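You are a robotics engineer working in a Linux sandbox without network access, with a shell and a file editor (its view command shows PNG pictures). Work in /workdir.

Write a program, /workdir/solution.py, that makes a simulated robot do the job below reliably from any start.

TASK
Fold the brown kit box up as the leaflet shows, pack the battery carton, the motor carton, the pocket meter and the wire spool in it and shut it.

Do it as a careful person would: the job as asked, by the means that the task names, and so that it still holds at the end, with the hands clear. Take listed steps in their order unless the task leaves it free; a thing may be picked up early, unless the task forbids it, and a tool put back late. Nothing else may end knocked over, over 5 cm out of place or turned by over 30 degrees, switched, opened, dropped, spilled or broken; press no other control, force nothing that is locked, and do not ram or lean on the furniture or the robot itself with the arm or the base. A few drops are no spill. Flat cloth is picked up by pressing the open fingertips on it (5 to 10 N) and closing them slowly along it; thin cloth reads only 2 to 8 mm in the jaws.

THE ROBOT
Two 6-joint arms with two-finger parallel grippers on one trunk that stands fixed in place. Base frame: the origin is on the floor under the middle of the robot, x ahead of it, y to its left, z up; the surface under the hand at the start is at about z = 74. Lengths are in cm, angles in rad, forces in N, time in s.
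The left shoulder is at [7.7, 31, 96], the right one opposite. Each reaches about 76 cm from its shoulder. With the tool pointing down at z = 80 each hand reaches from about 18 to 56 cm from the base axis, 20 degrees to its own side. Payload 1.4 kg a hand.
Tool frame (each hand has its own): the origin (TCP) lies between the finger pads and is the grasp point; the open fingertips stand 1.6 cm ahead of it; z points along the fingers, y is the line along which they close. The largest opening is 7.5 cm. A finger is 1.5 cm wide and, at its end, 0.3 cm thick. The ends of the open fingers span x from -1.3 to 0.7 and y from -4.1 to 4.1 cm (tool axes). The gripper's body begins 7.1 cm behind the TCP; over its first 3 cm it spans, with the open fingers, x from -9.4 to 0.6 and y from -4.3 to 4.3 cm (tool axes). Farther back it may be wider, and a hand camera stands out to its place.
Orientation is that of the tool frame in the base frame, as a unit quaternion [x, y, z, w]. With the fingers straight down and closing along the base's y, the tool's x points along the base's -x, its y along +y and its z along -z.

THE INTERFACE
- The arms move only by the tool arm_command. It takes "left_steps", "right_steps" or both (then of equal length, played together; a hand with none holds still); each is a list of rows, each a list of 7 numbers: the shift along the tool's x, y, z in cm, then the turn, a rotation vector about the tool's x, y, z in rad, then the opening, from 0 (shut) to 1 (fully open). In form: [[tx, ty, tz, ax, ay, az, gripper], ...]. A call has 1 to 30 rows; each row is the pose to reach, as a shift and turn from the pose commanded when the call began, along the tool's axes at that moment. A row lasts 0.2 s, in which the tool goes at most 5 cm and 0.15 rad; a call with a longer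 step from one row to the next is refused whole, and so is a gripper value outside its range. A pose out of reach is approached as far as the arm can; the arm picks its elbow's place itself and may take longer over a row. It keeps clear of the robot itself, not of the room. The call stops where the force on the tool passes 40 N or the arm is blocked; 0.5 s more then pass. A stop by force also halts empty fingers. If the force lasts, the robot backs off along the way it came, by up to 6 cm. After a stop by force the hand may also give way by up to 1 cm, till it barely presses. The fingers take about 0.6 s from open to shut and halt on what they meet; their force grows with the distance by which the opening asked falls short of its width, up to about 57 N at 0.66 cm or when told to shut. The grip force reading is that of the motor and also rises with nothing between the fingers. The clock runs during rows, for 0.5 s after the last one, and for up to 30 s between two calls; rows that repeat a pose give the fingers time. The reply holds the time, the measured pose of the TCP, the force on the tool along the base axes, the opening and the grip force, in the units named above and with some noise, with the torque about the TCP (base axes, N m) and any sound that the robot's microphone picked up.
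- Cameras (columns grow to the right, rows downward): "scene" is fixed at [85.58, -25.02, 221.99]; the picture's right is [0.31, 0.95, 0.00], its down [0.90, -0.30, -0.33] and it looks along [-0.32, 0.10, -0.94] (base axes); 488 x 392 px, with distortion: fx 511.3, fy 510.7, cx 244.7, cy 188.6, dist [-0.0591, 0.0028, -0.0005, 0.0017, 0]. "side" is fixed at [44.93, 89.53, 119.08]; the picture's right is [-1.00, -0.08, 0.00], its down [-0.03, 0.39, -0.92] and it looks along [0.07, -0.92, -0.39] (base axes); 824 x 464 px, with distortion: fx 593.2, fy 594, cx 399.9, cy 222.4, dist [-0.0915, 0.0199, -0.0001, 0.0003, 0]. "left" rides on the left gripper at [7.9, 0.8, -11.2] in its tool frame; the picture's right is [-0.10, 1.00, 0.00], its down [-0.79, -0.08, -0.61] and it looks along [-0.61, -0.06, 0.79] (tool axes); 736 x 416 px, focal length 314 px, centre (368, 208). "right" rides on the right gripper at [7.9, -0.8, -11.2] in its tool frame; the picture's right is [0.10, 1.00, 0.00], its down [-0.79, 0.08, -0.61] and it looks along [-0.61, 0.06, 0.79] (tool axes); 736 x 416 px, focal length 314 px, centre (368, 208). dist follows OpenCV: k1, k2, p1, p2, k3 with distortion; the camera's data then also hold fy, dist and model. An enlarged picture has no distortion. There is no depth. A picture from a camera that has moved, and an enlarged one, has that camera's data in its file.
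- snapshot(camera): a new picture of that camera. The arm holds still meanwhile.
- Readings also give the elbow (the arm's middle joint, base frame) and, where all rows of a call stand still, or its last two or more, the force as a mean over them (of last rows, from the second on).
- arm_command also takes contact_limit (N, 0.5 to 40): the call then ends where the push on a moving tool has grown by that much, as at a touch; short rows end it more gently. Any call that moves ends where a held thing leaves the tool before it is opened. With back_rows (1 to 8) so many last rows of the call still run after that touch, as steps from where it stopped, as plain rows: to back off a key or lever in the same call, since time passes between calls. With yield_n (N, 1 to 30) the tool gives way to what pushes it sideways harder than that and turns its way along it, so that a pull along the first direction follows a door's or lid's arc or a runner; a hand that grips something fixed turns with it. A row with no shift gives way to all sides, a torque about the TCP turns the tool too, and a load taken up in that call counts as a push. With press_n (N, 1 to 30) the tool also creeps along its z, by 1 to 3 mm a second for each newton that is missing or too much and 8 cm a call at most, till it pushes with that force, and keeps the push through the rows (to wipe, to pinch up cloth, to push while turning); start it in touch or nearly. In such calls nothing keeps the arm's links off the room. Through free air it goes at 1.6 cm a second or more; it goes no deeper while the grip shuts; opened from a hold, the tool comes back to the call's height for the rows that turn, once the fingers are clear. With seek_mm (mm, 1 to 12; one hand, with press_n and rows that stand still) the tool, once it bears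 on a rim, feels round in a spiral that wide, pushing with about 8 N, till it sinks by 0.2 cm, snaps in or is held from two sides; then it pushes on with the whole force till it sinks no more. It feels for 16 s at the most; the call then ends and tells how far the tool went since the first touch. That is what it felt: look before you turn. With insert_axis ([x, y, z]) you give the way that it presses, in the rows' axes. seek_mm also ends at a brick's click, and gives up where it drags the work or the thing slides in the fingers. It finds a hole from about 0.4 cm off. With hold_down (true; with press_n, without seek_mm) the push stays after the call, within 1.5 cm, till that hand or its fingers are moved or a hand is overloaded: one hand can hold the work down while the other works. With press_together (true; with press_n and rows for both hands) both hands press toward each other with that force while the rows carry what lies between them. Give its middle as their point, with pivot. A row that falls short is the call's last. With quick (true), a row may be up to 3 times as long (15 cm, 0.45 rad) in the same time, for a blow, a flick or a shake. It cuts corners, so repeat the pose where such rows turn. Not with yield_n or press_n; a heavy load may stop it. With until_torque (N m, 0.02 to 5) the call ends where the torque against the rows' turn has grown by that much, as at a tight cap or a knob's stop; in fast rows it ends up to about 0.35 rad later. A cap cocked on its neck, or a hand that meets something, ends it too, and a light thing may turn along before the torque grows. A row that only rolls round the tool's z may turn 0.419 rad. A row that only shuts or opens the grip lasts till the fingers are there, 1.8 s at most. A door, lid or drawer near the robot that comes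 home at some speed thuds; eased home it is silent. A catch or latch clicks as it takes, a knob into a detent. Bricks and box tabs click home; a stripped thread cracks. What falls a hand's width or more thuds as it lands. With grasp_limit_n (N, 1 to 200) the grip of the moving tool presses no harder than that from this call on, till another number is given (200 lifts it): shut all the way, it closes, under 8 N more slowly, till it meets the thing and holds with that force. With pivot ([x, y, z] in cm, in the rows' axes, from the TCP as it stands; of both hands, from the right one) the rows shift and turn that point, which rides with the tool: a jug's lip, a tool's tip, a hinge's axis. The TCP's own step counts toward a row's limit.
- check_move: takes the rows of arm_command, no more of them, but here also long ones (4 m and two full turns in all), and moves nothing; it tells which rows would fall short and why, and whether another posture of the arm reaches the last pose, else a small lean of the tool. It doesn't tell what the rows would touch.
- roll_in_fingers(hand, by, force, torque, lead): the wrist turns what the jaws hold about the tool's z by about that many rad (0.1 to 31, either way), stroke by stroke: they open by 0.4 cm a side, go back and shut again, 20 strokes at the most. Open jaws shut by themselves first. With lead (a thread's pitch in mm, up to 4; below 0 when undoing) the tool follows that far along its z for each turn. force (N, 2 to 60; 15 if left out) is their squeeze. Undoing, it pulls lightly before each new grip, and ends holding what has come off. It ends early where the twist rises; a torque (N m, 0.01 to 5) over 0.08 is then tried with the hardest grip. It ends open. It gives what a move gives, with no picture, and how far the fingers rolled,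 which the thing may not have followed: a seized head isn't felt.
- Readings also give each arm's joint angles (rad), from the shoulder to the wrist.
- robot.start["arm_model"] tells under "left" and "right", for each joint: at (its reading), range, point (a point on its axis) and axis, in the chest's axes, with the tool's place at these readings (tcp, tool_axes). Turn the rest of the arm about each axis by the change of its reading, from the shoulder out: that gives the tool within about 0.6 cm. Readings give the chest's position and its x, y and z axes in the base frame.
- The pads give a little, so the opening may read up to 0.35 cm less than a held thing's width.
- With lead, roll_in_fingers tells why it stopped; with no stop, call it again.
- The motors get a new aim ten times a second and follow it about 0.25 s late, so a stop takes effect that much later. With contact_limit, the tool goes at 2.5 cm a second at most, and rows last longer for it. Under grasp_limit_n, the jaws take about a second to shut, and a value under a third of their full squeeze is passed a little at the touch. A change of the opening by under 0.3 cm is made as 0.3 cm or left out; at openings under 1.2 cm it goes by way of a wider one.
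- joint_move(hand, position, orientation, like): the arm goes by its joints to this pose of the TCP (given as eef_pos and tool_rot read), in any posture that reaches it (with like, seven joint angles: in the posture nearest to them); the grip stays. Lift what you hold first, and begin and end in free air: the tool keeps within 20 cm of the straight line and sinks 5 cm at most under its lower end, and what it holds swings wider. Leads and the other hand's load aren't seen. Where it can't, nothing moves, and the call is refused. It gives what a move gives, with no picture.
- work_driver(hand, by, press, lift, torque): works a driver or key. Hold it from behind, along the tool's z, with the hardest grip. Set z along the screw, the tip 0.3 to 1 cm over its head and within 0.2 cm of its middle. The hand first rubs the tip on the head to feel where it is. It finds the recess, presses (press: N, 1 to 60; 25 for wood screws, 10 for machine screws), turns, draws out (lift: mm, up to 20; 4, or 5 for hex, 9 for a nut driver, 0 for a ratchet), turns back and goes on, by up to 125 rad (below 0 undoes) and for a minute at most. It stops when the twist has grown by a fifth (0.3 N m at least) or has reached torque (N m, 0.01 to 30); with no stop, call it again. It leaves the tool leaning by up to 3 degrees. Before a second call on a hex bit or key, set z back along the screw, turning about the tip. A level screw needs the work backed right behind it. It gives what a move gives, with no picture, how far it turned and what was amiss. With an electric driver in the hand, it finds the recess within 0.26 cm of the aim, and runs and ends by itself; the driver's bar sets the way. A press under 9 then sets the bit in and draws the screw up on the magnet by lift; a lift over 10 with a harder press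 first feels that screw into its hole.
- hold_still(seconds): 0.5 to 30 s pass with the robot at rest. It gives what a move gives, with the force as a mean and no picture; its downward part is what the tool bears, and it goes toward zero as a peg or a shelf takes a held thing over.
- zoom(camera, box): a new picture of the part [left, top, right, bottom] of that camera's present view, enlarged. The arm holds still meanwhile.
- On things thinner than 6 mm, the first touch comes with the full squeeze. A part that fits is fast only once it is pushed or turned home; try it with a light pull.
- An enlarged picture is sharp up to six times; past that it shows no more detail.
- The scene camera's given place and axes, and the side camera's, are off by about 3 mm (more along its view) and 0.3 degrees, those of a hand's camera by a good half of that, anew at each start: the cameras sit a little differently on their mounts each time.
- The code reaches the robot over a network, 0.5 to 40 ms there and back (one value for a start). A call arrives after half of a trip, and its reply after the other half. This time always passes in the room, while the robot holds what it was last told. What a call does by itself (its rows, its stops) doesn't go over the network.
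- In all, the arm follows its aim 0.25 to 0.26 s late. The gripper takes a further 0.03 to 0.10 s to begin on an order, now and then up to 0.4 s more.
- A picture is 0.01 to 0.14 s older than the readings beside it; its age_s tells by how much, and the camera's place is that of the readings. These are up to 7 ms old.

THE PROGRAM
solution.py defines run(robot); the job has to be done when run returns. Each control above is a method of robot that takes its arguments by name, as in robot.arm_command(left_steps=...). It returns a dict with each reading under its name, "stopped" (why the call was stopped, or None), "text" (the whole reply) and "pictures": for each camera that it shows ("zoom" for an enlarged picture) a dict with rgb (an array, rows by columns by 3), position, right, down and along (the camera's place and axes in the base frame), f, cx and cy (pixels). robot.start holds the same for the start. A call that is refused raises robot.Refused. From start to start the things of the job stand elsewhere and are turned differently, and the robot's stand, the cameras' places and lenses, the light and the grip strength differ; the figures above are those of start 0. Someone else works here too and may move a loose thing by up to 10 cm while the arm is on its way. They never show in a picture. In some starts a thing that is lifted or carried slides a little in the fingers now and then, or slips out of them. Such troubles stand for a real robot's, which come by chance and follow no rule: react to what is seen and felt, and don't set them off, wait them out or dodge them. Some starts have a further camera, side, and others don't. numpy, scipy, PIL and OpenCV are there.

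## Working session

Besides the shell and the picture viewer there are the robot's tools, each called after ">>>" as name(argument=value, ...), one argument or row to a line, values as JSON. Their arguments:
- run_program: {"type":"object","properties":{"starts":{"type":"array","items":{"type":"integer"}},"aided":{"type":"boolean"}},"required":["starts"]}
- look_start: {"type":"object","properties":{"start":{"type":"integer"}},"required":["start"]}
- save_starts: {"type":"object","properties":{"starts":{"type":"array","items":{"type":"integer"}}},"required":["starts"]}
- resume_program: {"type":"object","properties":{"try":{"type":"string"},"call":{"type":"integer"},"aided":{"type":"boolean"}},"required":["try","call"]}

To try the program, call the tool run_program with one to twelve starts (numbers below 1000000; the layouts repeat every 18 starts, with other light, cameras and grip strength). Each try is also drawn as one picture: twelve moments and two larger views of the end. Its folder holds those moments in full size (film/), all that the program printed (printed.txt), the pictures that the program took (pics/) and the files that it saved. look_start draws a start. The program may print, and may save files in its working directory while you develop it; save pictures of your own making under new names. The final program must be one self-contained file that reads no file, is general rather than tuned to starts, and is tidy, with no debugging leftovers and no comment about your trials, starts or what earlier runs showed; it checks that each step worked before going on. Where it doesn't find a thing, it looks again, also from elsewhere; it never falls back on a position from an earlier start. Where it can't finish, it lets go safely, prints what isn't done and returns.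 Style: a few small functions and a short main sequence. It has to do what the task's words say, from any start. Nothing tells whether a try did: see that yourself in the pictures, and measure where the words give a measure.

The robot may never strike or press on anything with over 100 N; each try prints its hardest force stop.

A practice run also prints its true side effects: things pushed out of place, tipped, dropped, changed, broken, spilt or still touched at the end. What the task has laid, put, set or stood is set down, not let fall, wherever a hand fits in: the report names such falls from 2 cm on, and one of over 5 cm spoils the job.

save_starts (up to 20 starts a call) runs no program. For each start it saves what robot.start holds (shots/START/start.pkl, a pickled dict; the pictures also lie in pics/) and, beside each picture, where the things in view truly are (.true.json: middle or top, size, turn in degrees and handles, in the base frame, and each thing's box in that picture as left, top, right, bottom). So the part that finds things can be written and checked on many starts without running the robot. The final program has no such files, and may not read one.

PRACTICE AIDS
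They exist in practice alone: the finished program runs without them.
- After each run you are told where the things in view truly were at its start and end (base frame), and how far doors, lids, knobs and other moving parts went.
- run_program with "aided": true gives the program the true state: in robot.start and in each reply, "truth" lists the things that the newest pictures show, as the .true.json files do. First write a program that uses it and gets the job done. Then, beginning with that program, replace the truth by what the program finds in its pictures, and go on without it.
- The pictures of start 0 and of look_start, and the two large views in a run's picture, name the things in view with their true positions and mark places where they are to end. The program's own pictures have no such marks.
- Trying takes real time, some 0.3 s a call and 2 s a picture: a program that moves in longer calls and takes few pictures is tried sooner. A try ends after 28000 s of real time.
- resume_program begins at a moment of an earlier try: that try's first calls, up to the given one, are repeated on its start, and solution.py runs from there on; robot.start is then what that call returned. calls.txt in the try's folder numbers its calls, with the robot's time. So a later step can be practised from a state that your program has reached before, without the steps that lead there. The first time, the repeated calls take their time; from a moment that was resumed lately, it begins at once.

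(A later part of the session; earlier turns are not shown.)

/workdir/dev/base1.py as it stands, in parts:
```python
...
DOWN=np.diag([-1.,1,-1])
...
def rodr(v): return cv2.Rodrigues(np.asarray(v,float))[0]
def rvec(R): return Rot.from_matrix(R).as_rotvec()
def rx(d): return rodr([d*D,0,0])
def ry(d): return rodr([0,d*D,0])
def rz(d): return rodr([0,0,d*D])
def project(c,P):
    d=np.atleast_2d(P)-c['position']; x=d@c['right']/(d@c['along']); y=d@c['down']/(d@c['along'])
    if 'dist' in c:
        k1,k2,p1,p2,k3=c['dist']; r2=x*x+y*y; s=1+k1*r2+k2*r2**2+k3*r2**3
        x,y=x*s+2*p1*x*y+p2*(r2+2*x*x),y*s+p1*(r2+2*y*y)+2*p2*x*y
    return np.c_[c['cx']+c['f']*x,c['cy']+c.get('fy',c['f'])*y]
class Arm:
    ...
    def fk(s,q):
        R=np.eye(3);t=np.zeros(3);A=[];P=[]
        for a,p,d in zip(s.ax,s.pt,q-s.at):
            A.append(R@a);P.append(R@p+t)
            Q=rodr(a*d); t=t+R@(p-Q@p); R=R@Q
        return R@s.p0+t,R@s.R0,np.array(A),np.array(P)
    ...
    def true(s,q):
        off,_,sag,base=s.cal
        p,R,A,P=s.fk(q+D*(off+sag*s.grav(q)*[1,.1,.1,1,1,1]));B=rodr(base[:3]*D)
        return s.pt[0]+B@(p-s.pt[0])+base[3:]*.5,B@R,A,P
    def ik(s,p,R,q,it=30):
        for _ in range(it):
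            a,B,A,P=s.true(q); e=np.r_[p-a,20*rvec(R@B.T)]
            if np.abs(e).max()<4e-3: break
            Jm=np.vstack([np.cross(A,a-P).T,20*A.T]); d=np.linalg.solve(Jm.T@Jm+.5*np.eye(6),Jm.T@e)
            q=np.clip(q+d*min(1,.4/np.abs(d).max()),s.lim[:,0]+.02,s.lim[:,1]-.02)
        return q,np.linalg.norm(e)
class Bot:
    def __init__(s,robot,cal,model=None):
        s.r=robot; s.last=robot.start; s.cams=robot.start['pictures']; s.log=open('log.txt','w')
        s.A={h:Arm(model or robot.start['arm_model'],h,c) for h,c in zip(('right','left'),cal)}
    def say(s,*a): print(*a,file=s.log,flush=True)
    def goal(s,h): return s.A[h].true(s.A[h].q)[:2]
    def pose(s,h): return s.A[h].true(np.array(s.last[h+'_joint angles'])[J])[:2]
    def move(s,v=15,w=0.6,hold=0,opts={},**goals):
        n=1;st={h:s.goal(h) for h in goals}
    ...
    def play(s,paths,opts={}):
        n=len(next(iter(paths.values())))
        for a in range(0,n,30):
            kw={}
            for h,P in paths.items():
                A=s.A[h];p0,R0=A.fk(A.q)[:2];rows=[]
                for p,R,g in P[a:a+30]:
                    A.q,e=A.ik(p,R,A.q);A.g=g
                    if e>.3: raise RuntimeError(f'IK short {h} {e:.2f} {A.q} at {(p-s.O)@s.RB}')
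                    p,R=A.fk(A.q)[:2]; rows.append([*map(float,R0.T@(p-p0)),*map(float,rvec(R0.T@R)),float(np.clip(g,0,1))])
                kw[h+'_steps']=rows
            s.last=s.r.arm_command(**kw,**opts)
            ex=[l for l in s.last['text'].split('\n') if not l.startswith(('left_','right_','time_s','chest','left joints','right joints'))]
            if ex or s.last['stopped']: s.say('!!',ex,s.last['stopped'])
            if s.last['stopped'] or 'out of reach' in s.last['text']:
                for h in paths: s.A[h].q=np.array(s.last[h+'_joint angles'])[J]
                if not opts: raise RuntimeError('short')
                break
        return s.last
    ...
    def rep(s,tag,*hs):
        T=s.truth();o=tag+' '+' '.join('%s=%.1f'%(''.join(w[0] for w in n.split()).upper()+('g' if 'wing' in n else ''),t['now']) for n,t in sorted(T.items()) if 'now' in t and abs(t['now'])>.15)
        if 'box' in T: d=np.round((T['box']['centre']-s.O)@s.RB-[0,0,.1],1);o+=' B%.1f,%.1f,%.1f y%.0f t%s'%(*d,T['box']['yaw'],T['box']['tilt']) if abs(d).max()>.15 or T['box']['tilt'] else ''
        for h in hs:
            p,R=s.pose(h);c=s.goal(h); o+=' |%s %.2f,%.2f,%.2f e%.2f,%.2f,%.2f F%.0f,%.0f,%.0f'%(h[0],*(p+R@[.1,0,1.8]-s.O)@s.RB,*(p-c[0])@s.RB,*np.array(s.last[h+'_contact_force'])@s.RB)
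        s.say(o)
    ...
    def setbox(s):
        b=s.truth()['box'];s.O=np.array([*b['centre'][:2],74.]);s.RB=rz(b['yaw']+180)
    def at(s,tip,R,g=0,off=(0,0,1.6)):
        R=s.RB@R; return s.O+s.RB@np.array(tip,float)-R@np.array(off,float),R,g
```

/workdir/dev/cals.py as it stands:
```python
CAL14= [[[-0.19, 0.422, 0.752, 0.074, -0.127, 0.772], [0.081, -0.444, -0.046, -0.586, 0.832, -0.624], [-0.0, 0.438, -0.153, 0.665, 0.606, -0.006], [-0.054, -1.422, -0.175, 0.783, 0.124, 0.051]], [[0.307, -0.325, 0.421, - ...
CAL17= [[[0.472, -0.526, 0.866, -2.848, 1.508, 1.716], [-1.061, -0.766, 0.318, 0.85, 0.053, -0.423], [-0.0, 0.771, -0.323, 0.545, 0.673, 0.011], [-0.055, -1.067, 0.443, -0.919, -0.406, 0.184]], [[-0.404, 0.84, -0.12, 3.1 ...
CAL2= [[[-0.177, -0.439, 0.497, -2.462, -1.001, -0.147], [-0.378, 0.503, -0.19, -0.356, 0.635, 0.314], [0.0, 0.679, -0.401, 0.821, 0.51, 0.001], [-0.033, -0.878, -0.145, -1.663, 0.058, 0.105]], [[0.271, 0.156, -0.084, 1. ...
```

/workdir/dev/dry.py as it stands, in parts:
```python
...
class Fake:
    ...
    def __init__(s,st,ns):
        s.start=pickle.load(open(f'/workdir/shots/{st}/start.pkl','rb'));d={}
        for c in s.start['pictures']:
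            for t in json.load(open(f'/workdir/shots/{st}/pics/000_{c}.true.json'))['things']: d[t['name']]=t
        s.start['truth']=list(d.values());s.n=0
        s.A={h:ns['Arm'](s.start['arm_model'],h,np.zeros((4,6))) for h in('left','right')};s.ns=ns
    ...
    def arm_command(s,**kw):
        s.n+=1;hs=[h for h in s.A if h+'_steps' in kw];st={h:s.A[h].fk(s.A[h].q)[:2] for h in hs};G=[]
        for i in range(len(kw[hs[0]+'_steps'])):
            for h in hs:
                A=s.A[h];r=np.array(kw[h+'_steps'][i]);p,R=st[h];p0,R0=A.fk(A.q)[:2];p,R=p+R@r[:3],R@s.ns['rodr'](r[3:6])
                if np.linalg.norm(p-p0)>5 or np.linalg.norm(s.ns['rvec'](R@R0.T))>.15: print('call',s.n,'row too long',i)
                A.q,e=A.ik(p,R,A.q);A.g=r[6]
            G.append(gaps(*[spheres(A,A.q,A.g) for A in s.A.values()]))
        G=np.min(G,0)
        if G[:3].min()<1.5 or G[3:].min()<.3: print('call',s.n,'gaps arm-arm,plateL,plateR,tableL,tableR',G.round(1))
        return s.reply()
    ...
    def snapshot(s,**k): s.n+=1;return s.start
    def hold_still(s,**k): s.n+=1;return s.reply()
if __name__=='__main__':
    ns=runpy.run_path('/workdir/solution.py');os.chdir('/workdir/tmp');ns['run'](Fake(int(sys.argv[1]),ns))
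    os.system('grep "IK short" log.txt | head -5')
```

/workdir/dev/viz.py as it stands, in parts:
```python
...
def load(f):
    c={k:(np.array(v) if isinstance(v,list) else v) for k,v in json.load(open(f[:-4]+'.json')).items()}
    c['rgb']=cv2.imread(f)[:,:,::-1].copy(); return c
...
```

```bash
cd /workdir; ls runs/002_start2/pics runs/003_start3/pics runs/005_start14/pics runs/007_start17/pics| grep -v json | tr '\n' ' '; cat dev/e4.py
```

```text
runs/002_start2/pics: 000_left.png 000_right.png 000_scene.png 000_side.png 001_zoom.png 002_zoom.png 003_zoom.png 004_zoom.png 005_zoom.png 006_side.png  runs/003_start3/pics: 000_left.png 000_right.png 000_scene.png 000_side.png 002_zoom.png 003_zoom.png 004_zoom.png 005_zoom.png 006_zoom.png 007_zoom.png 008_zoom.png 009_zoom.png 010_zoom.png 011_zoom.png 012_zoom.png 013_scene.png 015_zoom.png 018_zoom.png 020_zoom.png 022_zoom.png 025_zoom.png 027_zoom.png 030_zoom.png 032_zoom.png 033_right.png 035_right.png  runs/005_start14/pics: 000_left.png 000_right.png 000_scene.png 000_side.png 008_zoom.png 009_right.png 019_zoom.png 023_zoom.png 029_zoom.png 043_zoom.png  runs/007_start17/pics: 000_left.png 000_right.png 000_scene.png 000_side.png 008_zoom.png 009_right.png 019_zoom.png 023_zoom.png 029_zoom.png 043_zoom.png TIP=(.1,0,1.8)
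def run(robot):
    b=Bot(robot,CAL17); b.setbox()
    RL=rx(-20)@rz(-90)@DOWN
    b.move(left=b.at((0,4,6),RL,0,TIP),right=b.at((0,-38,12),DOWN,0,TIP))
    b.move(left=b.at((0,-2,-2),RL,0,TIP),v=5)
    R=rx(55)@DOWN;g=.6;off=(.1,-3.75*g,1.8);e=-35.25
    def go(y,z,tag,v=2):
        b.move(right=b.at((0,y,z),R,g,off),v=v,hold=1); b.rep(tag,'right')
    go(e-1,3,'',15);go(e-1,-.3,'');robot.snapshot(camera='scene')
    go(e+1.5,-.3,'push')
    for z in(.3,.6,.9,1.2,1.5,2,2.5): go(e+1.5,z,'z%.1f'%z)
    robot.snapshot(camera='right')
    for a in (10,15,20,30,40,50,60,70):
        go(-12-21*np.cos(a*D),23*np.sin(a*D),'a%d'%a,5)
        if a in (20,50): robot.snapshot(camera='side');robot.snapshot(camera='scene')
    for a in (60,50,40,30,20,10):
        go(-12-21*np.cos(a*D),23*np.sin(a*D),'a%d'%a,5)
    go(-40,3,'off',10);robot.snapshot(camera='side');robot.snapshot(camera='scene')
    b.last=robot.hold_still(seconds=10);b.rep('10s')
```

View /workdir/runs/010_start17/film.png

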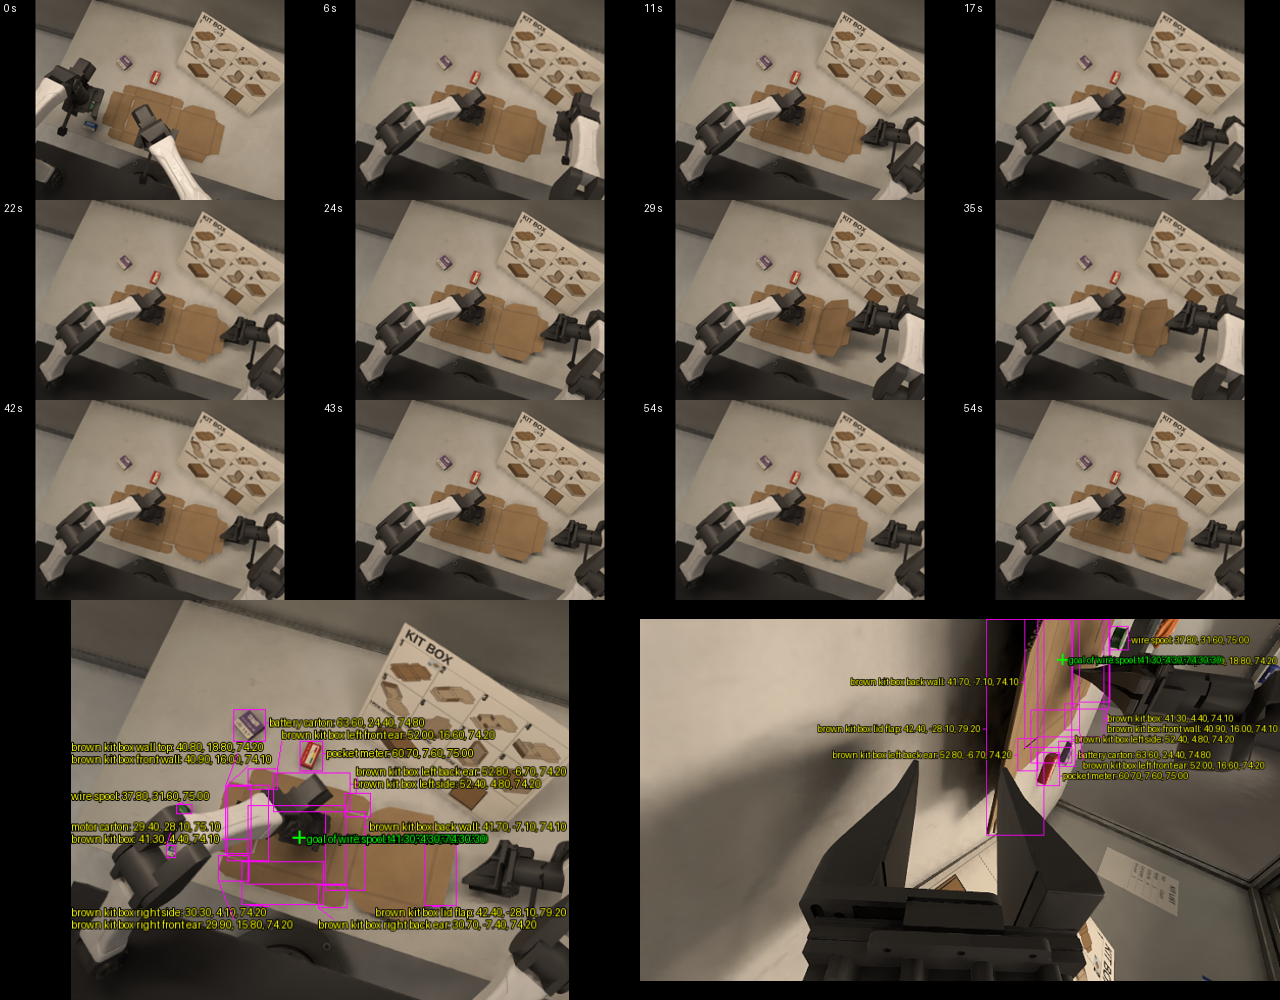

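```bash
cd /workdir; cat > dev/e7.py <<'E'
TIP=(.1,0,1.8)
def run(robot):
    b=Bot(robot,CAL17); b.setbox()
    RL=rx(-10)@rz(-90)@DOWN
    a=20;R=ry(-a)@rz(90)@DOWN;g=.8;off=(.1,3.75*g,1.8);e=-13.45
    b.move(left=b.at((4,5,6),RL,0,TIP),right=b.at((e-1,-5,8),R,g,off))
    b.move(left=b.at((4,5,-6),RL,0,TIP),v=5)
    def go(x,z,tag,v=2,**k):
        b.move(right=b.at((x,-5,z),R,g,off),v=v,hold=1,**k); b.rep(tag,'right')
    go(e-1,2,'',15);go(e-1,-.3,'');robot.snapshot(camera='scene');robot.snapshot(camera='right')
    go(e+2.5,-.3,'push',left=b.at((3,5,-6),RL,0,TIP))
    for z in(.3,.6,.9,1.2,1.5,2,2.5): go(e+2.5,z,'z%.1f'%z)
    robot.snapshot(camera='right')
    go(e+2.5,1.5,'dn')
    for x in(-10,-9):
        go(x,2,'x%.1f'%x);go(-13.5,1,'back',5)
    robot.snapshot(camera='right')
    g=0;off=TIP;go(-15,3,'shut',8)
    for x,z in((-8,3),(-7,2.8),(-6,2),(-5,1)):
        go(-9,3,'',5);go(x,z,'x%.1f'%x,3);go(-9,3,'',5);go(-13.5,3,'back',5)
    robot.snapshot(camera='right')
    b.last=robot.hold_still(seconds=10);b.rep('10s')
E
cat dev/base1.py dev/cals.py dev/e7.py > solution.py; python3 dev/dry.py 17
```

```text
call 2 gaps arm-arm,plateL,plateR,tableL,tableR [ 0.8 17.6  4.3 -2.9 10.1]
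call 3 gaps arm-arm,plateL,plateR,tableL,tableR [ 1.7 17.6  4.2 -2.9  4. ]
call 4 gaps arm-arm,plateL,plateR,tableL,tableR [ 4.3 17.6  3.9 -2.9  1.7]
call 7 gaps arm-arm,plateL,plateR,tableL,tableR [ 2.1 17.3  4.3 -2.9  1.7]
call 8 gaps arm-arm,plateL,plateR,tableL,tableR [ 1.6 17.3  7.3 -2.9  2. ]
call 9 gaps arm-arm,plateL,plateR,tableL,tableR [ 1.4 17.3  7.5 -2.9  2.6]
call 10 gaps arm-arm,plateL,plateR,tableL,tableR [ 1.2 17.3  7.6 -2.9  2.9]
call 11 gaps arm-arm,plateL,plateR,tableL,tableR [ 1.  17.3  7.7 -2.9  3.2]
call 12 gaps arm-arm,plateL,plateR,tableL,tableR [ 0.7 17.3  7.7 -2.9  3.5]
call 13 gaps arm-arm,plateL,plateR,tableL,tableR [ 0.4 17.3  7.7 -2.9  3.7]
call 14 gaps arm-arm,plateL,plateR,tableL,tableR [ 0.1 17.3  7.7 -2.9  4.2]
call 16 gaps arm-arm,plateL,plateR,tableL,tableR [ 0.3 17.3  7.7 -2.9  3.5]
call 17 gaps arm-arm,plateL,plateR,tableL,tableR [-0.3 17.3  8.  -2.9  3.7]
call 18 gaps arm-arm,plateL,plateR,tableL,tableR [ 0.5 17.3  5.1 -2.9  3. ]
call 19 gaps arm-arm,plateL,plateR,tableL,tableR [-1.  17.3  5.5 -2.9  3.1]
call 20 gaps arm-arm,plateL,plateR,tableL,tableR [-0.2 17.3  5.1 -2.9  3. ]
call 22 gaps arm-arm,plateL,plateR,tableL,tableR [ 4.4 17.3  1.  -2.9  3.7]
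call 23 gaps arm-arm,plateL,plateR,tableL,tableR [ 1.1 17.3  1.9 -2.9  4.8]
call 24 gaps arm-arm,plateL,plateR,tableL,tableR [ 0.3 17.3  7.5 -2.9  4.8]
call 25 gaps arm-arm,plateL,plateR,tableL,tableR [ 0.7 17.3  7.  -2.9  4.8]
call 26 gaps arm-arm,plateL,plateR,tableL,tableR [ 2.  17.3  2.5 -2.9  4.9]
call 27 gaps arm-arm,plateL,plateR,tableL,tableR [ 1.1 17.3  3.4 -2.9  4.8]
call 28 gaps arm-arm,plateL,plateR,tableL,tableR [-0.3 17.3  7.5 -2.9  4.6]
call 29 gaps arm-arm,plateL,plateR,tableL,tableR [ 0.1 17.3  7.  -2.9  4.7]
call 30 gaps arm-arm,plateL,plateR,tableL,tableR [ 2.  17.3  2.5 -2.9  4.9]
call 31 gaps arm-arm,plateL,plateR,tableL,tableR [ 1.1 17.3  3.4 -2.9  4.8]
call 32 gaps arm-arm,plateL,plateR,tableL,tableR [-0.6 17.3  7.5 -2.9  3.8]
call 33 gaps arm-arm,plateL,plateR,tableL,tableR [-0.  17.3  7.  -2.9  4.1]
call 34 gaps arm-arm,plateL,plateR,tableL,tableR [ 2.  17.3  2.5 -2.9  4.9]
call 35 gaps arm-arm,plateL,plateR,tableL,tableR [ 1.1 17.3  3.4 -2.9  4.8]
call 36 gaps arm-arm,plateL,plateR,tableL,tableR [-1.  17.3  7.5 -2.9  2.8]
call 37 gaps arm-arm,plateL,plateR,tableL,tableR [-0.5 17.3  7.  -2.9  3.2]
call 38 gaps arm-arm,plateL,plateR,tableL,tableR [ 2.  17.3  2.5 -2.9  4.9]
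```

```bash
cd /workdir; sed -i 's/RL=rx(-10)/RL=rx(-30)/' dev/e7.py; cat dev/base1.py dev/cals.py dev/e7.py > solution.py
python3 - <<'E'
s=open('dev/dry.py').read()
s=s.replace("if G[:3].min()<1.5 or G[3:].min()<.3: print('call',s.n,'gaps arm-arm,plateL,plateR,tableL,tableR',G.round(1))","s.G.append([s.n,*G])")
s=s.replace("s.start['truth']=list(d.values());s.n=0","s.start['truth']=list(d.values());s.n=0;s.G=[]")
s=s.replace("ns['run'](Fake(int(sys.argv[1]),ns))","F=Fake(int(sys.argv[1]),ns)\n    try: ns['run'](F)\n    finally:\n        G=np.array(F.G)\n        for i,n in enumerate('arm-arm plateL plateR tableL tableR'.split(),1): k=G[:,i].argmin();print(n,'min %.1f at call %d;'%(G[k,i],G[k,0]),'calls under:',G[G[:,i]<(1.5 if i<4 else .3),0].astype(int)[:12])")
open('dev/dry.py','w').write(s)
E
python3 dev/dry.py 17
```

```text
arm-arm min 1.0 at call 36; calls under: [19 32 36 37]
plateL min 13.5 at call 1; calls under: []
plateR min 1.0 at call 22; calls under: [22]
tableL min -3.1 at call 7; calls under: [ 2  3  4  7  8  9 10 11 12 13 14 16]
tableR min 1.7 at call 7; calls under: []
```

```bash
cd /workdir; sed -i 's/RL=rx(-30)/RL=rx(-35)/; s/go(-15,3,.shut.,8)/go(-14,3,"shut",8)/' dev/e7.py; cat dev/base1.py dev/cals.py dev/e7.py > solution.py; python3 dev/dry.py 17
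```

```text
arm-arm min 2.0 at call 36; calls under: []
plateL min 13.2 at call 1; calls under: []
plateR min 2.0 at call 22; calls under: []
tableL min -3.2 at call 7; calls under: [ 2  3  4  7  8  9 10 11 12 13 14 16]
tableR min 1.7 at call 7; calls under: []
```

>>> run_program(
  starts=[17],
  aided=true,
)

```text
start 17: the program ran to its end; ended at 69 s after 40 calls; force stops 0; side effects: kit box is still touched; picture: runs/012_start17/film.png
truly, at the start (base frame, cm): brown kit box middle [40.8, 5.0, 74.1], turned -178.0 degrees; battery carton middle [63.6, 24.4, 74.8], turned -121.0 degrees; brown kit box inside top [40.9, 4.9, 74.3], turned -178.0 degrees; motor carton middle [29.4, 28.1, 75.1], turned -89.0 degrees; pocket meter middle [60.7, 7.6, 75.0], turned 176.0 degrees; wire spool middle [37.8, 31.6, 75.0], turned 59.0 degrees; brown kit box right back ear middle [30.1, -6.8, 74.1], turned to 0.0 degrees (shut 90.0, open 0.0); brown kit box right side middle [29.8, 4.7, 74.1], turned to 0.0 degrees (shut 90.0, open 0.0); brown kit box right front ear middle [29.5, 16.5, 74.1], turned to -0.0 degrees (shut 90.0, open 0.0); brown kit box inner wall middle [40.4, 22.0, 74.1], turned to 0.0 degrees (shut 90.0, open 0.0); brown kit box wall top middle [40.5, 19.3, 74.1], turned to -0.0 degrees (shut 90.0, open 0.0); brown kit box front wall middle [40.5, 16.6, 74.1], turned to -0.0 degrees (shut 90.0, open 0.0); brown kit box back wall middle [41.2, -6.5, 74.1], turned to -0.0 degrees (shut 90.0, open 0.0); brown kit box right lid wing middle [31.4, -18.2, 74.1], turned to 0.0 degrees (shut 90.0, open 0.0); brown kit box lid middle [41.5, -17.6, 74.1], turned to 0.0 degrees (shut 90.0, open 0.0); brown kit box left front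 ear middle [51.6, 17.1, 74.1], turned to -0.0 degrees (shut 90.0, open 0.0)
truly, at the end (base frame, cm): brown kit box middle [43.0, 2.8, 74.1], turned -180.0 degrees; battery carton middle [63.6, 24.4, 74.8], turned -121.0 degrees; brown kit box inside top [43.0, 2.7, 74.3], turned -180.0 degrees; motor carton middle [29.4, 28.1, 75.1], turned -89.0 degrees; pocket meter middle [60.7, 7.6, 75.0], turned 176.0 degrees; wire spool middle [37.8, 31.6, 75.0], turned 59.0 degrees; brown kit box front wall middle [43.0, 14.4, 74.2], turned to 0.0 degrees (shut 90.0, open 0.0); brown kit box right side middle [32.0, 2.8, 74.2], turned to 0.3 degrees (shut 90.0, open 0.0); brown kit box left front ear middle [54.1, 14.6, 74.2], turned to 0.0 degrees (shut 90.0, open 0.0); brown kit box left side middle [54.1, 2.9, 74.2], turned to 0.2 degrees (shut 90.0, open 0.0); brown kit box wall top middle [43.0, 17.2, 74.2], turned to -0.0 degrees (shut 90.0, open 0.0); brown kit box right back ear middle [32.0, -8.7, 74.2], turned to 0.3 degrees (shut 90.0, open 0.0); brown kit box inner wall middle [43.0, 19.9, 74.2], turned to -0.0 degrees (shut 90.0, open 0.0); brown kit box right front ear middle [31.9, 14.6, 74.2], turned to -0.0 degrees (shut 90.0, open 0.0); brown kit box back wall middle [43.1, -8.7, 74.1], turned to 0.0 degrees (shut 90.0, open 0.0); brown kit box left back ear middle [54.1, -8.6, 74.2], turned to 0.1 degrees (shut 90.0, open 0.0)
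truly, parts that move: brown kit box right back ear turns from 90 (shut) to 0 (open) degrees: 0 at the start, 0 to 0.4 on the way, 0.3 at the end; brown kit box right side turns from 90 (shut) to 0 (open) degrees: 0 at the start, 0 to 0.3 on the way, 0.3 at the end; brown kit box right front ear turns from 90 (shut) to 0 (open) degrees: -0 at the start, -0 to -0 on the way, -0 at the end; brown kit box inner wall turns from 90 (shut) to 0 (open) degrees: 0 at the start, 0 to 0 on the way, -0 at the end; brown kit box wall top turns from 90 (shut) to 0 (open) degrees: -0 at the start, -0 to -0 on the way, -0 at the end; brown kit box front wall turns from 90 (shut) to 0 (open) degrees: -0 at the start, -0 to -0 on the way, 0 at the end; brown kit box back wall turns from 90 (shut) to 0 (open) degrees: -0 at the start, -0 to -0 on the way, 0 at the end; brown kit box right lid wing turns from 90 (shut) to 0 (open) degrees: 0 at the start, 0 to 0 on the way, 0 at the end
```

```bash
cd /workdir; ./L
```

```text
/workdir/runs/012_start17
 LS=0.2 RBE=0.4 RS=0.3 B1.9,-1.9,-0.0 y-180 t0 |r -11.64,-5.01,3.13 e-0.00,-0.01,0.10 F0,2,1
 LS=0.2 RBE=0.4 RS=0.3 B1.9,-2.0,-0.0 y-180 t0 |r -11.62,-4.89,1.09 e0.02,0.11,0.36 F1,-1,2
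push LS=0.2 RBE=0.4 RS=0.3 B1.9,-2.0,-0.0 y-180 t0 |r -8.85,-4.82,1.04 e-0.69,0.17,0.32 F-3,-3,4
z0.3 LS=0.2 RBE=0.4 RS=0.3 B2.0,-2.0,-0.0 y-180 t0 |r -8.46,-4.98,1.22 e-0.31,0.02,-0.10 F-1,-1,0
z0.6 LS=0.2 RBE=0.4 RS=0.3 B2.0,-2.0,-0.0 y-180 t0 |r -8.39,-4.89,1.30 e-0.25,0.11,-0.32 F-0,-0,-0
z0.9 LS=0.2 RBE=0.4 RS=0.3 B2.0,-2.0,-0.0 y-180 t0 |r -8.44,-4.95,1.56 e-0.29,0.05,-0.36 F1,-1,-2
z1.2 LS=0.2 RBE=0.4 RS=0.3 B2.0,-2.0,-0.0 y-180 t0 |r -8.33,-4.92,1.92 e-0.18,0.08,-0.31 F0,1,-1
z1.5 LS=0.2 RBE=0.4 RS=0.3 B2.0,-2.0,-0.0 y-180 t0 |r -8.33,-4.91,2.16 e-0.19,0.08,-0.36 F-0,0,-1
z2.0 LS=0.2 RBE=0.4 RS=0.3 B2.0,-2.0,-0.0 y-180 t0 |r -8.36,-4.98,2.65 e-0.21,0.02,-0.37 F-0,1,-1
z2.5 LS=0.2 RBE=0.4 RS=0.3 B2.0,-2.0,-0.0 y-180 t0 |r -8.32,-4.91,3.17 e-0.18,0.09,-0.35 F0,1,-1
dn LS=0.2 RBE=0.4 RS=0.3 B2.0,-2.0,-0.0 y-180 t0 |r -8.26,-4.84,2.65 e-0.13,0.15,0.13 F-0,-0,1
x-10.0 LS=0.2 RBE=0.4 RS=0.3 B2.0,-2.1,-0.0 y-180 t0 |r -7.31,-4.87,3.06 e-0.13,0.12,0.03 F-1,-2,0
back LS=0.2 RBE=0.4 RS=0.3 B2.0,-2.1,-0.0 y-180 t0 |r -10.66,-5.14,1.94 e0.03,-0.13,-0.09 F1,1,-0
x-9.0 LS=0.2 RBE=0.3 RS=0.3 B2.0,-2.1,-0.0 y-180 t0 |r -6.23,-4.98,3.16 e-0.06,0.03,0.13 F-1,-1,-0
back LS=0.2 RBE=0.3 RS=0.3 B2.0,-2.1,-0.0 y-180 t0 |r -10.73,-5.10,1.88 e-0.04,-0.09,-0.14 F1,2,-1
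shut LS=0.2 RBE=0.3 RS=0.3 B2.0,-2.1,-0.0 y-180 t0 |r -13.96,-5.04,2.75 e0.05,-0.04,-0.25 F1,1,-1
 LS=0.2 RBE=0.3 RS=0.3 B2.0,-2.1,-0.0 y-180 t0 |r -8.96,-5.04,3.13 e0.03,-0.04,0.13 F-2,-1,0
x-8.0 LS=0.2 RBE=0.3 RS=0.3 B2.0,-2.1,-0.0 y-180 t0 |r -8.10,-5.06,3.12 e-0.11,-0.06,0.12 F-1,-1,0
 LS=0.2 RBE=0.3 RS=0.3 B2.0,-2.1,-0.0 y-180 t0 |r -8.98,-5.14,2.90 e0.03,-0.13,-0.10 F1,-1,-0
back LS=0.2 RBE=0.3 RS=0.3 B2.0,-2.1,-0.0 y-180 t0 |r -13.39,-5.07,2.89 e0.12,-0.07,-0.10 F1,2,-2
 LS=0.2 RBE=0.3 RS=0.3 B2.0,-2.1,-0.0 y-180 t0 |r -8.93,-4.92,3.23 e0.06,0.08,0.23 F-0,-2,-0
x-7.0 LS=0.2 RBE=0.3 RS=0.3 B2.0,-2.1,-0.0 y-180 t0 |r -6.98,-5.03,2.97 e0.00,-0.02,0.16 F-1,-0,-0
 LS=0.2 RBE=0.3 RS=0.3 B2.0,-2.1,-0.0 y-180 t0 |r -9.00,-5.19,2.90 e0.00,-0.17,-0.10 F0,0,-0
back LS=0.2 RBE=0.3 RS=0.3 B2.0,-2.1,-0.0 y-180 t0 |r -13.54,-5.10,2.70 e-0.03,-0.10,-0.30 F0,1,-1
 LS=0.2 RBE=0.3 RS=0.3 B2.1,-2.2,-0.0 y-180 t0 |r -8.92,-4.97,3.19 e0.07,0.02,0.19 F-1,-1,-0
x-6.0 LS=0.2 RBE=0.3 RS=0.3 B2.1,-2.2,-0.0 y-180 t0 |r -6.05,-5.06,2.22 e-0.05,-0.05,0.22 F-1,-1,1
 LS=0.2 RBE=0.3 RS=0.3 B2.1,-2.2,-0.0 y-180 t0 |r -9.10,-5.03,2.78 e-0.09,-0.03,-0.22 F1,2,-0
back LS=0.2 RBE=0.3 RS=0.3 B2.1,-2.2,-0.0 y-180 t0 |r -13.65,-5.14,2.71 e-0.13,-0.13,-0.29 F1,1,-1
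 LS=0.2 RBE=0.3 RS=0.3 B2.1,-2.2,-0.0 y-180 t0 |r -8.95,-4.95,3.21 e0.04,0.05,0.21 F-1,-0,1
x-5.0 LS=0.2 RBE=0.3 RS=0.3 B2.1,-2.2,-0.0 y-180 t0 |r -5.18,-5.07,1.14 e-0.17,-0.06,0.14 F-1,-1,1
 LS=0.2 RBE=0.3 RS=0.3 B2.1,-2.2,-0.0 y-180 t0 |r -8.94,-5.03,2.85 e0.07,-0.03,-0.14 F0,1,-1
back LS=0.2 RBE=0.3 RS=0.3 B2.1,-2.2,-0.0 y-180 t0 |r -13.48,-5.20,2.79 e0.03,-0.19,-0.20 F1,2,0
10s LS=0.2 RBE=0.3 RS=0.3 B2.1,-2.3,-0.0 y-180 t0
```

```bash
cd /workdir; python3 - <<'E'
s=open('dev/base1.py').read()
s=s.replace("            ex=[l for l","            s.rec.append({h:(s.A[h].q.copy(),np.array(s.last[h+'_joint angles'])[J],s.last[h+'_contact_force'],s.last[h+'_moment']) for h in s.A}); pickle.dump(s.rec,open('rec.pkl','wb'))\n            ex=[l for l")
s=s.replace("s.log=open('log.txt','w')","s.log=open('log.txt','w'); s.rec=[]")
open('dev/base1.py','w').write(s)
E
cat > dev/e8.py <<'E'
TIP=(.1,0,1.8)
def run(robot):
    b=Bot(robot,CAL17); b.setbox()
    b.move(right=(np.array([35,-35,95.]),DOWN,1))
    for R in (DOWN,rx(-30)@rz(-90)@DOWN):
        b.move(left=b.at((0,-45+45,6),R,0,TIP))
        for p in((0,0,1),(0,0,-1),(0,0,-2),(0,0,-4),(0,0,-6),(1,0,-6),(-1,0,-6),(0,1,-6),(0,-1,-6),(0,0,-4),(0,0,-2),(0,0,2)):
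            b.move(left=b.at(p,R,0,TIP),v=5,hold=4);b.rep(str(p),'left')
E
cat dev/base1.py dev/cals.py dev/e8.py > solution.py; python3 dev/dry.py 17
```

```text
arm-arm min 19.1 at call 1; calls under: []
plateL min 11.4 at call 9; calls under: []
plateR min 10.7 at call 1; calls under: []
tableL min -3.3 at call 10; calls under: [ 6  7  8  9 10 11 12 13 19 20 21 22]
tableR min 21.4 at call 1; calls under: []
```

>>> run_program(
  starts=[17],
  aided=true,
)

```text
start 17: the program crashed; ended at 40 s after 20 calls; force stops 1, the hardest at 40 N; side effects: kit box is still touched; picture: runs/013_start17/film.png
truly, at the start (base frame, cm): brown kit box middle [40.8, 5.0, 74.1], turned -178.0 degrees; battery carton middle [63.6, 24.4, 74.8], turned -121.0 degrees; brown kit box inside top [40.9, 4.9, 74.3], turned -178.0 degrees; motor carton middle [29.4, 28.1, 75.1], turned -89.0 degrees; pocket meter middle [60.7, 7.6, 75.0], turned 176.0 degrees; wire spool middle [37.8, 31.6, 75.0], turned 59.0 degrees; brown kit box right back ear middle [30.1, -6.8, 74.1], turned to 0.0 degrees (shut 90.0, open 0.0); brown kit box right side middle [29.8, 4.7, 74.1], turned to 0.0 degrees (shut 90.0, open 0.0); brown kit box right front ear middle [29.5, 16.5, 74.1], turned to -0.0 degrees (shut 90.0, open 0.0); brown kit box inner wall middle [40.4, 22.0, 74.1], turned to 0.0 degrees (shut 90.0, open 0.0); brown kit box wall top middle [40.5, 19.3, 74.1], turned to -0.0 degrees (shut 90.0, open 0.0); brown kit box front wall middle [40.5, 16.6, 74.1], turned to -0.0 degrees (shut 90.0, open 0.0); brown kit box back wall middle [41.2, -6.5, 74.1], turned to -0.0 degrees (shut 90.0, open 0.0); brown kit box right lid wing middle [31.4, -18.2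, 74.1], turned to 0.0 degrees (shut 90.0, open 0.0); brown kit box lid middle [41.5, -17.6, 74.1], turned to 0.0 degrees (shut 90.0, open 0.0); brown kit box left front ear middle [51.6, 17.1, 74.1], turned to -0.0 degrees (shut 90.0, open 0.0)
truly, at the end (base frame, cm): brown kit box middle [42.2, 3.6, 74.1], turned -179.0 degrees; battery carton middle [63.6, 24.4, 74.8], turned -121.0 degrees; brown kit box inside top [42.2, 3.4, 74.3], turned -179.0 degrees; motor carton middle [29.4, 28.1, 75.1], turned -89.0 degrees; pocket meter middle [60.7, 7.6, 75.0], turned 176.0 degrees; wire spool middle [37.8, 31.6, 75.0], turned 59.0 degrees; brown kit box front wall middle [42.0, 15.2, 74.2], turned to 0.0 degrees (shut 90.0, open 0.0); brown kit box left side middle [53.3, 3.8, 74.2], turned to 0.2 degrees (shut 90.0, open 0.0); brown kit box right side middle [31.2, 3.4, 74.2], turned to 0.2 degrees (shut 90.0, open 0.0); brown kit box back wall middle [42.5, -8.0, 74.2], turned to 0.0 degrees (shut 90.0, open 0.0); brown kit box wall top middle [42.0, 17.9, 74.2], turned to 0.0 degrees (shut 90.0, open 0.0); brown kit box left front ear middle [53.1, 15.6, 74.2], turned to 0.0 degrees (shut 90.0, open 0.0); brown kit box right front ear middle [31.0, 15.1, 74.2], turned to 0.0 degrees (shut 90.0, open 0.0); brown kit box inner wall middle [41.9, 20.6, 74.2], turned to 0.0 degrees (shut 90.0, open 0.0); brown kit box left back ear middle [53.5, -7.7, 74.2], turned to 0.2 degrees (shut 90.0, open 0.0); brown kit box right back ear middle [31.4, -8.2, 74.2], turned to 0.2 degrees (shut 90.0, open 0.0)
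truly, parts that move: brown kit box right back ear turns from 90 (shut) to 0 (open) degrees: 0 at the start, 0 to 0.2 on the way, 0.2 at the end; brown kit box right side turns from 90 (shut) to 0 (open) degrees: 0 at the start, 0 to 0.2 on the way, 0.2 at the end; brown kit box right front ear turns from 90 (shut) to 0 (open) degrees: -0 at the start, -0 to -0 on the way, 0 at the end; brown kit box inner wall turns from 90 (shut) to 0 (open) degrees: 0 at the start, 0 to 0 on the way, 0 at the end; brown kit box wall top turns from 90 (shut) to 0 (open) degrees: -0 at the start, -0 to -0 on the way, 0 at the end; brown kit box front wall turns from 90 (shut) to 0 (open) degrees: -0 at the start, -0 to 0.1 on the way, 0 at the end; brown kit box back wall turns from 90 (shut) to 0 (open) degrees: -0 at the start, -0 to -0 on the way, 0 at the end; brown kit box right lid wing turns from 90 (shut) to 0 (open) degrees: 0 at the start, 0 to 0 on the way, 0 at the end
Traceback (most recent call last):
  File "solution.py", line 111, in run
    b.move(left=b.at(p,R,0,TIP),v=5,hold=4);b.rep(str(p),'left')
    ~~~~~~^^^^^^^^^^^^^^^^^^^^^^^^^^^^^^^^^
  File "solution.py", line 64, in move
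    return s.play(paths,opts)
           ~~~~~~^^^^^^^^^^^^
  File "solution.py", line 82, in play
    if not opts: raise RuntimeError('short')
                 ^^^^^^^^^^^^^^^^^^^^^^^^^^^
RuntimeError: short
```

```bash
cd /workdir; cat > tmp/k.py <<'E'
import sys,pickle,glob;sys.path.insert(0,'dev')
from base1 import *
st=pickle.load(open('shots/17/start.pkl','rb'));A=Arm(st['arm_model'],'left',np.zeros((4,6)))
rec=pickle.load(open(sorted(glob.glob('runs/*/rec.pkl'))[-1],'rb'))
E=[];T=[]
for r in rec:
    qc,q,F,M=r['left'];p,R,ax,P=A.fk(q)
    Jm=np.vstack([np.cross(ax,p-P).T/100,ax.T]);t=-Jm.T@np.r_[F,M]
    E.append(qc-q);T.append(t);print((qc-q)/D,t,np.array(F))
E=np.array(E);T=np.array(T)
print([ (np.polyfit(E[:,i],T[:,i],1).round(2), np.std(T[:,i]-np.polyval(np.polyfit(E[:,i],T[:,i],1),E[:,i])).round(2)) for i in range(6)])
E
python3 tmp/k.py
```

```text
[ 0.01 -0.04 -0.02 -0.01  0.05  0.02] [-0.13 -0.08 -0.13 -0.02  0.08 -0.01] [-0.3 -0.4 -0.4]
[ 0.15 -0.01  0.2   0.17  0.23 -0.04] [ 0.04 -1.55 -3.61 -2.8  -0.    0.19] [-9.4  6.9  0.1]
[-0.11  0.28  0.07 -0.01  0.17 -0.08] [ 0.26  0.44  0.24  0.   -0.08  0.01] [0.4 0.4 1. ]
[ 0.03  1.3   0.31 -1.21  0.17 -0.05] [ 0.52  1.59  0.38 -0.5  -0.16  0.1 ] [-0.5  1.9  4.6]
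[-0.07  2.43  0.55 -2.51  0.17 -0.03] [ 0.3   2.72  0.68 -0.85  0.03  0.05] [-1.5  1.9  7.9]
[ 0.08  4.56  1.01 -5.43  0.34  0.  ] [ 0.19  4.57  0.12 -2.37  0.2   0.16] [-6.2  5.1 15. ]
[ 0.11  6.64  1.6  -8.61  0.57  0.15] [ 0.08  7.71  1.9  -2.3   0.35  0.09] [-5.5  4.2 22. ]
[ 0.02  6.31  1.55 -9.95  1.72  0.06] [-0.03  8.2   2.67 -1.93  0.44  0.02] [-3.7  2.5 22.1]
[ 1.08  6.27  2.67 -7.98  1.25  1.12] [ 1.15  9.21  4.34 -0.76  0.11  0.16] [ 1.5  2.4 22.8]
[-0.    6.44  2.12 -7.88  2.47 -0.08] [ 0.05  8.18  2.73 -1.73  0.47  0.05] [-3.6  2.8 22.2]
[  0.94   6.05   2.37 -10.12   0.45   0.97] [ 1.51  8.24  2.56 -2.04 -0.14  0.26] [-2.1  5.9 22.4]
[ 0.08  4.15  1.93 -6.23  0.46  0.  ] [ 0.01  6.45  3.13 -0.48  0.3  -0.06] [ 0.3 -0.3 15.7]
[ 0.05  2.09  1.07 -3.03  0.57  0.08] [-0.05  3.16  1.54 -0.23  0.15 -0.  ] [ 0.1 -0.2  7.7]
[ 0.1  -0.36 -0.17  0.05  0.34  0.02] [ 0.26 -0.48 -0.46 -0.18 -0.1   0.06] [-0.4  1.1 -0.8]
[-0.01 -0.25 -0.23  0.57 -0.18 -0.15] [ 0.39 -0.11  1.29  1.   -0.18  0.09] [ 4.5 -2.4 -1.8]
[-0.15  0.28  0.11 -0.02 -0.15 -0.05] [ 0.12  0.26  0.13  0.01 -0.04  0.01] [0.1 0.3 0.7]
[-0.11  1.82  0.54 -1.8   0.15 -0.13] [ 0.06  2.03  0.39 -0.39  0.12 -0.19] [-2.2  1.6  6.6]
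[ 0.02  3.21  0.7  -3.13  0.5  -0.4 ] [-0.12  3.89  0.43 -0.88  0.43 -0.3 ] [-5.4  3.6 12.9]
[ 0.74  5.43  1.18 -4.16  2.8  -0.88] [ 1.23  6.46  1.31 -0.96  0.36 -0.39] [-5.5  7.5 20.2]
[ 1.29  8.38  1.72 -5.86  4.87 -1.35] [-0.29  0.3  -1.5  -1.11  0.33 -0.29] [-5.2  3.   3.4]
[(array([33.02,  0.16]), np.float64(0.4)), (array([55.49,  0.41]), np.float64(2.18)), (array([75.53, -0.36]), np.float64(1.28)), (array([ 9.29, -0.3 ]), np.float64(0.77)), (array([5.93, 0.05]), np.float64(0.17)), (array([14.8 ,  0.01]), np.float64(0.11))]
```

```bash
cd /workdir; python3 - <<'E'
s=open('dev/base1.py').read()
a=s.index('class Bot:')
s=s[:a]+'''K=np.array([80,80,80,10,10,10.])
TIP=np.array([.1,0,1.8])
class G:
    """goal: tool point `off` at p (box frame), rotation R (box frame), opening g, force F on the world"""
    def __init__(s,p,R,g=0,F=(0,0,0),off=TIP): s.p=np.array(p,float);s.R=R;s.g=g;s.F=np.array(F,float);s.off=np.array(off,float)
    def but(s,**k): o=G(s.p,s.R,s.g,s.F,s.off);o.__dict__.update({a:np.array(v,float) for a,v in k.items()});return o
    def by(s,*d,**k): return s.but(p=s.p+d,**k)
class Bot:
    def __init__(s,robot,cal,model=None):
        s.r=robot; s.last=robot.start; s.cams=robot.start['pictures']; s.log=open('log.txt','w'); s.T={}
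        s.A={h:Arm(model or robot.start['arm_model'],h,c) for h,c in zip(('right','left'),cal)}
        for A in s.A.values(): A.qc=A.q.copy();A.F=np.zeros(3);A.off=TIP
    def say(s,*a): print(*a,file=s.log,flush=True)
    def goal(s,h): return s.A[h].true(s.A[h].q)[:2]
    def pose(s,h): return s.A[h].true(np.array(s.last[h+'_joint angles'])[J])[:2]
    def cur(s,h,off=None):
        A=s.A[h];off=A.off if off is None else off;p,R=s.goal(h); return G((p+R@off-s.O)@s.RB,s.RB.T@R,A.g,A.F@s.RB,off)
    def line(s,h,goals,v,w):
        a=s.cur(h,goals[0].off);out=[]
        for b in goals:
            a=G(a.p+a.R@(b.off-a.off),a.R,a.g,a.F,b.off);rv=rvec(a.R.T@b.R)
            n=int(np.ceil(max(1,np.linalg.norm(b.p-a.p)/(v*.2),np.linalg.norm(rv)/(w*.2),np.linalg.norm(b.F-a.F)/4)))
            out+=[G(a.p+(b.p-a.p)*t,a.R@rodr(rv*t),a.g+(b.g-a.g)*t,a.F+(b.F-a.F)*t,b.off) for t in np.arange(1,n+1)/n];a=b
        return out
    def move(s,v=15,w=0.6,hold=0,opts={},**goals):
        P={h:s.line(h,g if isinstance(g,list) else [g],v,w) for h,g in goals.items()};n=max(map(len,P.values()))
        P={h:[p[min(len(p)-1,int(np.ceil((k+1)*len(p)/n))-1)] for k in range(n+hold)] for h,p in P.items()}
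        return s.play(P,opts)
    def play(s,paths,opts={}):
        n=len(next(iter(paths.values())))
        for a in range(0,n,30):
            kw={}
            for h,P in paths.items():
                A=s.A[h];p0,R0=A.fk(A.qc)[:2];rows=[]
                for g in P[a:a+30]:
                    R=s.RB@g.R;t=s.O+s.RB@g.p
                    A.q,e=A.ik(t-R@g.off,R,A.q);A.g=float(g.g);A.F=s.RB@g.F;A.off=g.off
                    if e>.3: raise RuntimeError(f'IK short {h} {e:.2f} {A.q} at {g.p}')
                    _,_,ax,pt=A.true(A.q);A.qc=A.q+np.cross(ax,t-pt)@A.F/100/K
                    p,R=A.fk(A.qc)[:2]; rows.append([*map(float,R0.T@(p-p0)),*map(float,rvec(R0.T@R)),float(np.clip(g.g,0,1))])
                kw[h+'_steps']=rows
            s.last=s.r.arm_command(**kw,**opts)
            ex=[l for l in s.last['text'].split('\\n') if not l.startswith(('left_','right_','time_s','chest','left joints','right joints'))]
            if ex or s.last['stopped']: s.say('!!',ex,s.last['stopped'])
            if s.last['stopped'] or 'out of reach' in s.last['text']:
                for h in paths: s.A[h].q=s.A[h].qc=np.array(s.last[h+'_joint angles'])[J]
                if not opts: raise RuntimeError('short')
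                break
        return s.last
    def truth(s): return {t['name'].replace('brown kit box ','').replace('brown kit ',''):t for t in s.last.get('truth',[])}
    def rep(s,tag,*hs):
        T=s.truth();o=tag+' '+' '.join('%s=%.0f'%(''.join(w[0] for w in n.split()).upper()+('g' if 'wing' in n else ''),t['now']) for n,t in sorted(T.items()) if 'now' in t and abs(t['now'])>.6)
        if 'box' in T: d=np.round((T['box']['centre']-s.O)@s.RB-[0,0,.1],1);o+=' B%.1f,%.1f,%.1f y%.0f t%s'%(*d,T['box']['yaw']%360-180,T['box']['tilt']) if abs(d).max()>.15 or T['box']['tilt'] else ''
        for h in hs:
            p,R=s.pose(h);c=s.cur(h);t=(p+R@c.off-s.O)@s.RB; o+=' |%s %.1f,%.1f,%.2f e%.1f,%.1f,%.1f F%.0f,%.0f,%.0f'%(h[0],*t,*(t-c.p),*np.array(s.last[h+'_contact_force'])@s.RB)
        s.say(o)
    def zoom(s,cam,P,half):
        c=s.cams[cam]; u,v=project(c,P)[0]; H,W=c['rgb'].shape[:2]
        a=half*c['f']/((np.array(P)-c['position'])@c['along']); e=a*H/W
        u=np.clip(u,a,W-a);v=np.clip(v,e,H-e)
        return s.r.zoom(camera=cam,box=[int(u-a),int(v-e),int(u+a),int(v+e)])['pictures']['zoom']
    def setbox(s):
        b=s.truth()['box'];s.O=np.array([*b['centre'][:2],74.]);s.RB=rz(b['yaw']+180)
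'''
open('dev/base2.py','w').write(s)
E
cat > dev/e9.py <<'E'
def run(robot):
    b=Bot(robot,CAL17); b.setbox()
    H=G((4,5,.45),rx(-35)@rz(-90)@DOWN)
    e=-13.45;g=.8;P=G((e-1,-5,.15),ry(-20)@rz(90)@DOWN,g,off=(.1,3.75*g,1.8))
    b.move(left=H.by(0,0,5),right=P.by(0,0,7))
    b.move(left=[H,H.but(F=(0,0,-18))],v=5,hold=1);b.rep('hold','left');b.setbox()
    def go(P,tag,v=2,**k):
        b.move(right=P,v=v,hold=1,**k); b.rep(tag,'right')
    go(P.by(0,0,1.5),'',15);go(P.but(F=(0,0,-2)),'');robot.snapshot(camera='scene');robot.snapshot(camera='right')
    go(P.by(1.3,0,0,F=(1,0,-2)),'touch')
    go(P.by(1.3,0,0,F=(7,0,-1)),'push',left=H.but(F=(-4,0,-18)))
    for z in(1,2,3,4,5,6): go(P.by(1.3,0,.2*z,F=(7,0,z*.7)),'z%.1f'%z)
    robot.snapshot(camera='right')
    go(P.by(2.5,0,1.8),'dn',left=H.but(F=(0,0,-18)))
    for x in(4.5,5.5):
        go(P.by(x,0,1.8),'x%.1f'%x);go(P.by(1,0,.8),'back',5)
    robot.snapshot(camera='right')
    P=G((0,-5,0),P.R);go(P.by(-14,0,3),'shut',8)
    for x,z in((-8,3),(-7,2.8),(-6,2),(-5,1)):
        go([P.by(-9,0,3),P.by(x,0,z)],'x%.1f'%x,4);go([P.by(-9,0,3),P.by(-13.5,0,3)],'back',5)
    robot.snapshot(camera='right')
    b.last=robot.hold_still(seconds=10);b.rep('10s')
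E
cat > mk <<'E'
#!/bin/bash
cd /workdir; cat dev/base2.py dev/cals.py dev/$1.py > solution.py; python3 dev/dry.py ${2:-17}
E
chmod +x mk; ./mk e9
```

```text
arm-arm min 0.7 at call 29; calls under: [ 8 19 29 30]
plateL min 13.0 at call 1; calls under: []
plateR min 2.0 at call 22; calls under: []
tableL min -2.6 at call 8; calls under: [ 2  3  4  7  8  9 10 11 12 13 14 16]
tableR min 1.8 at call 4; calls under: []
```

```bash
cd /workdir; sed -i 's/H=G((4,5,.45),rx(-35)/H=G((5,6.5,.45),rx(-35)/' dev/e9.py; ./mk e9
```

```text
arm-arm min 2.1 at call 29; calls under: []
plateL min 13.2 at call 1; calls under: []
plateR min 2.0 at call 22; calls under: []
tableL min -2.6 at call 8; calls under: [ 2  3  4  7  8  9 10 11 12 13 14 16]
tableR min 1.8 at call 4; calls under: []
```

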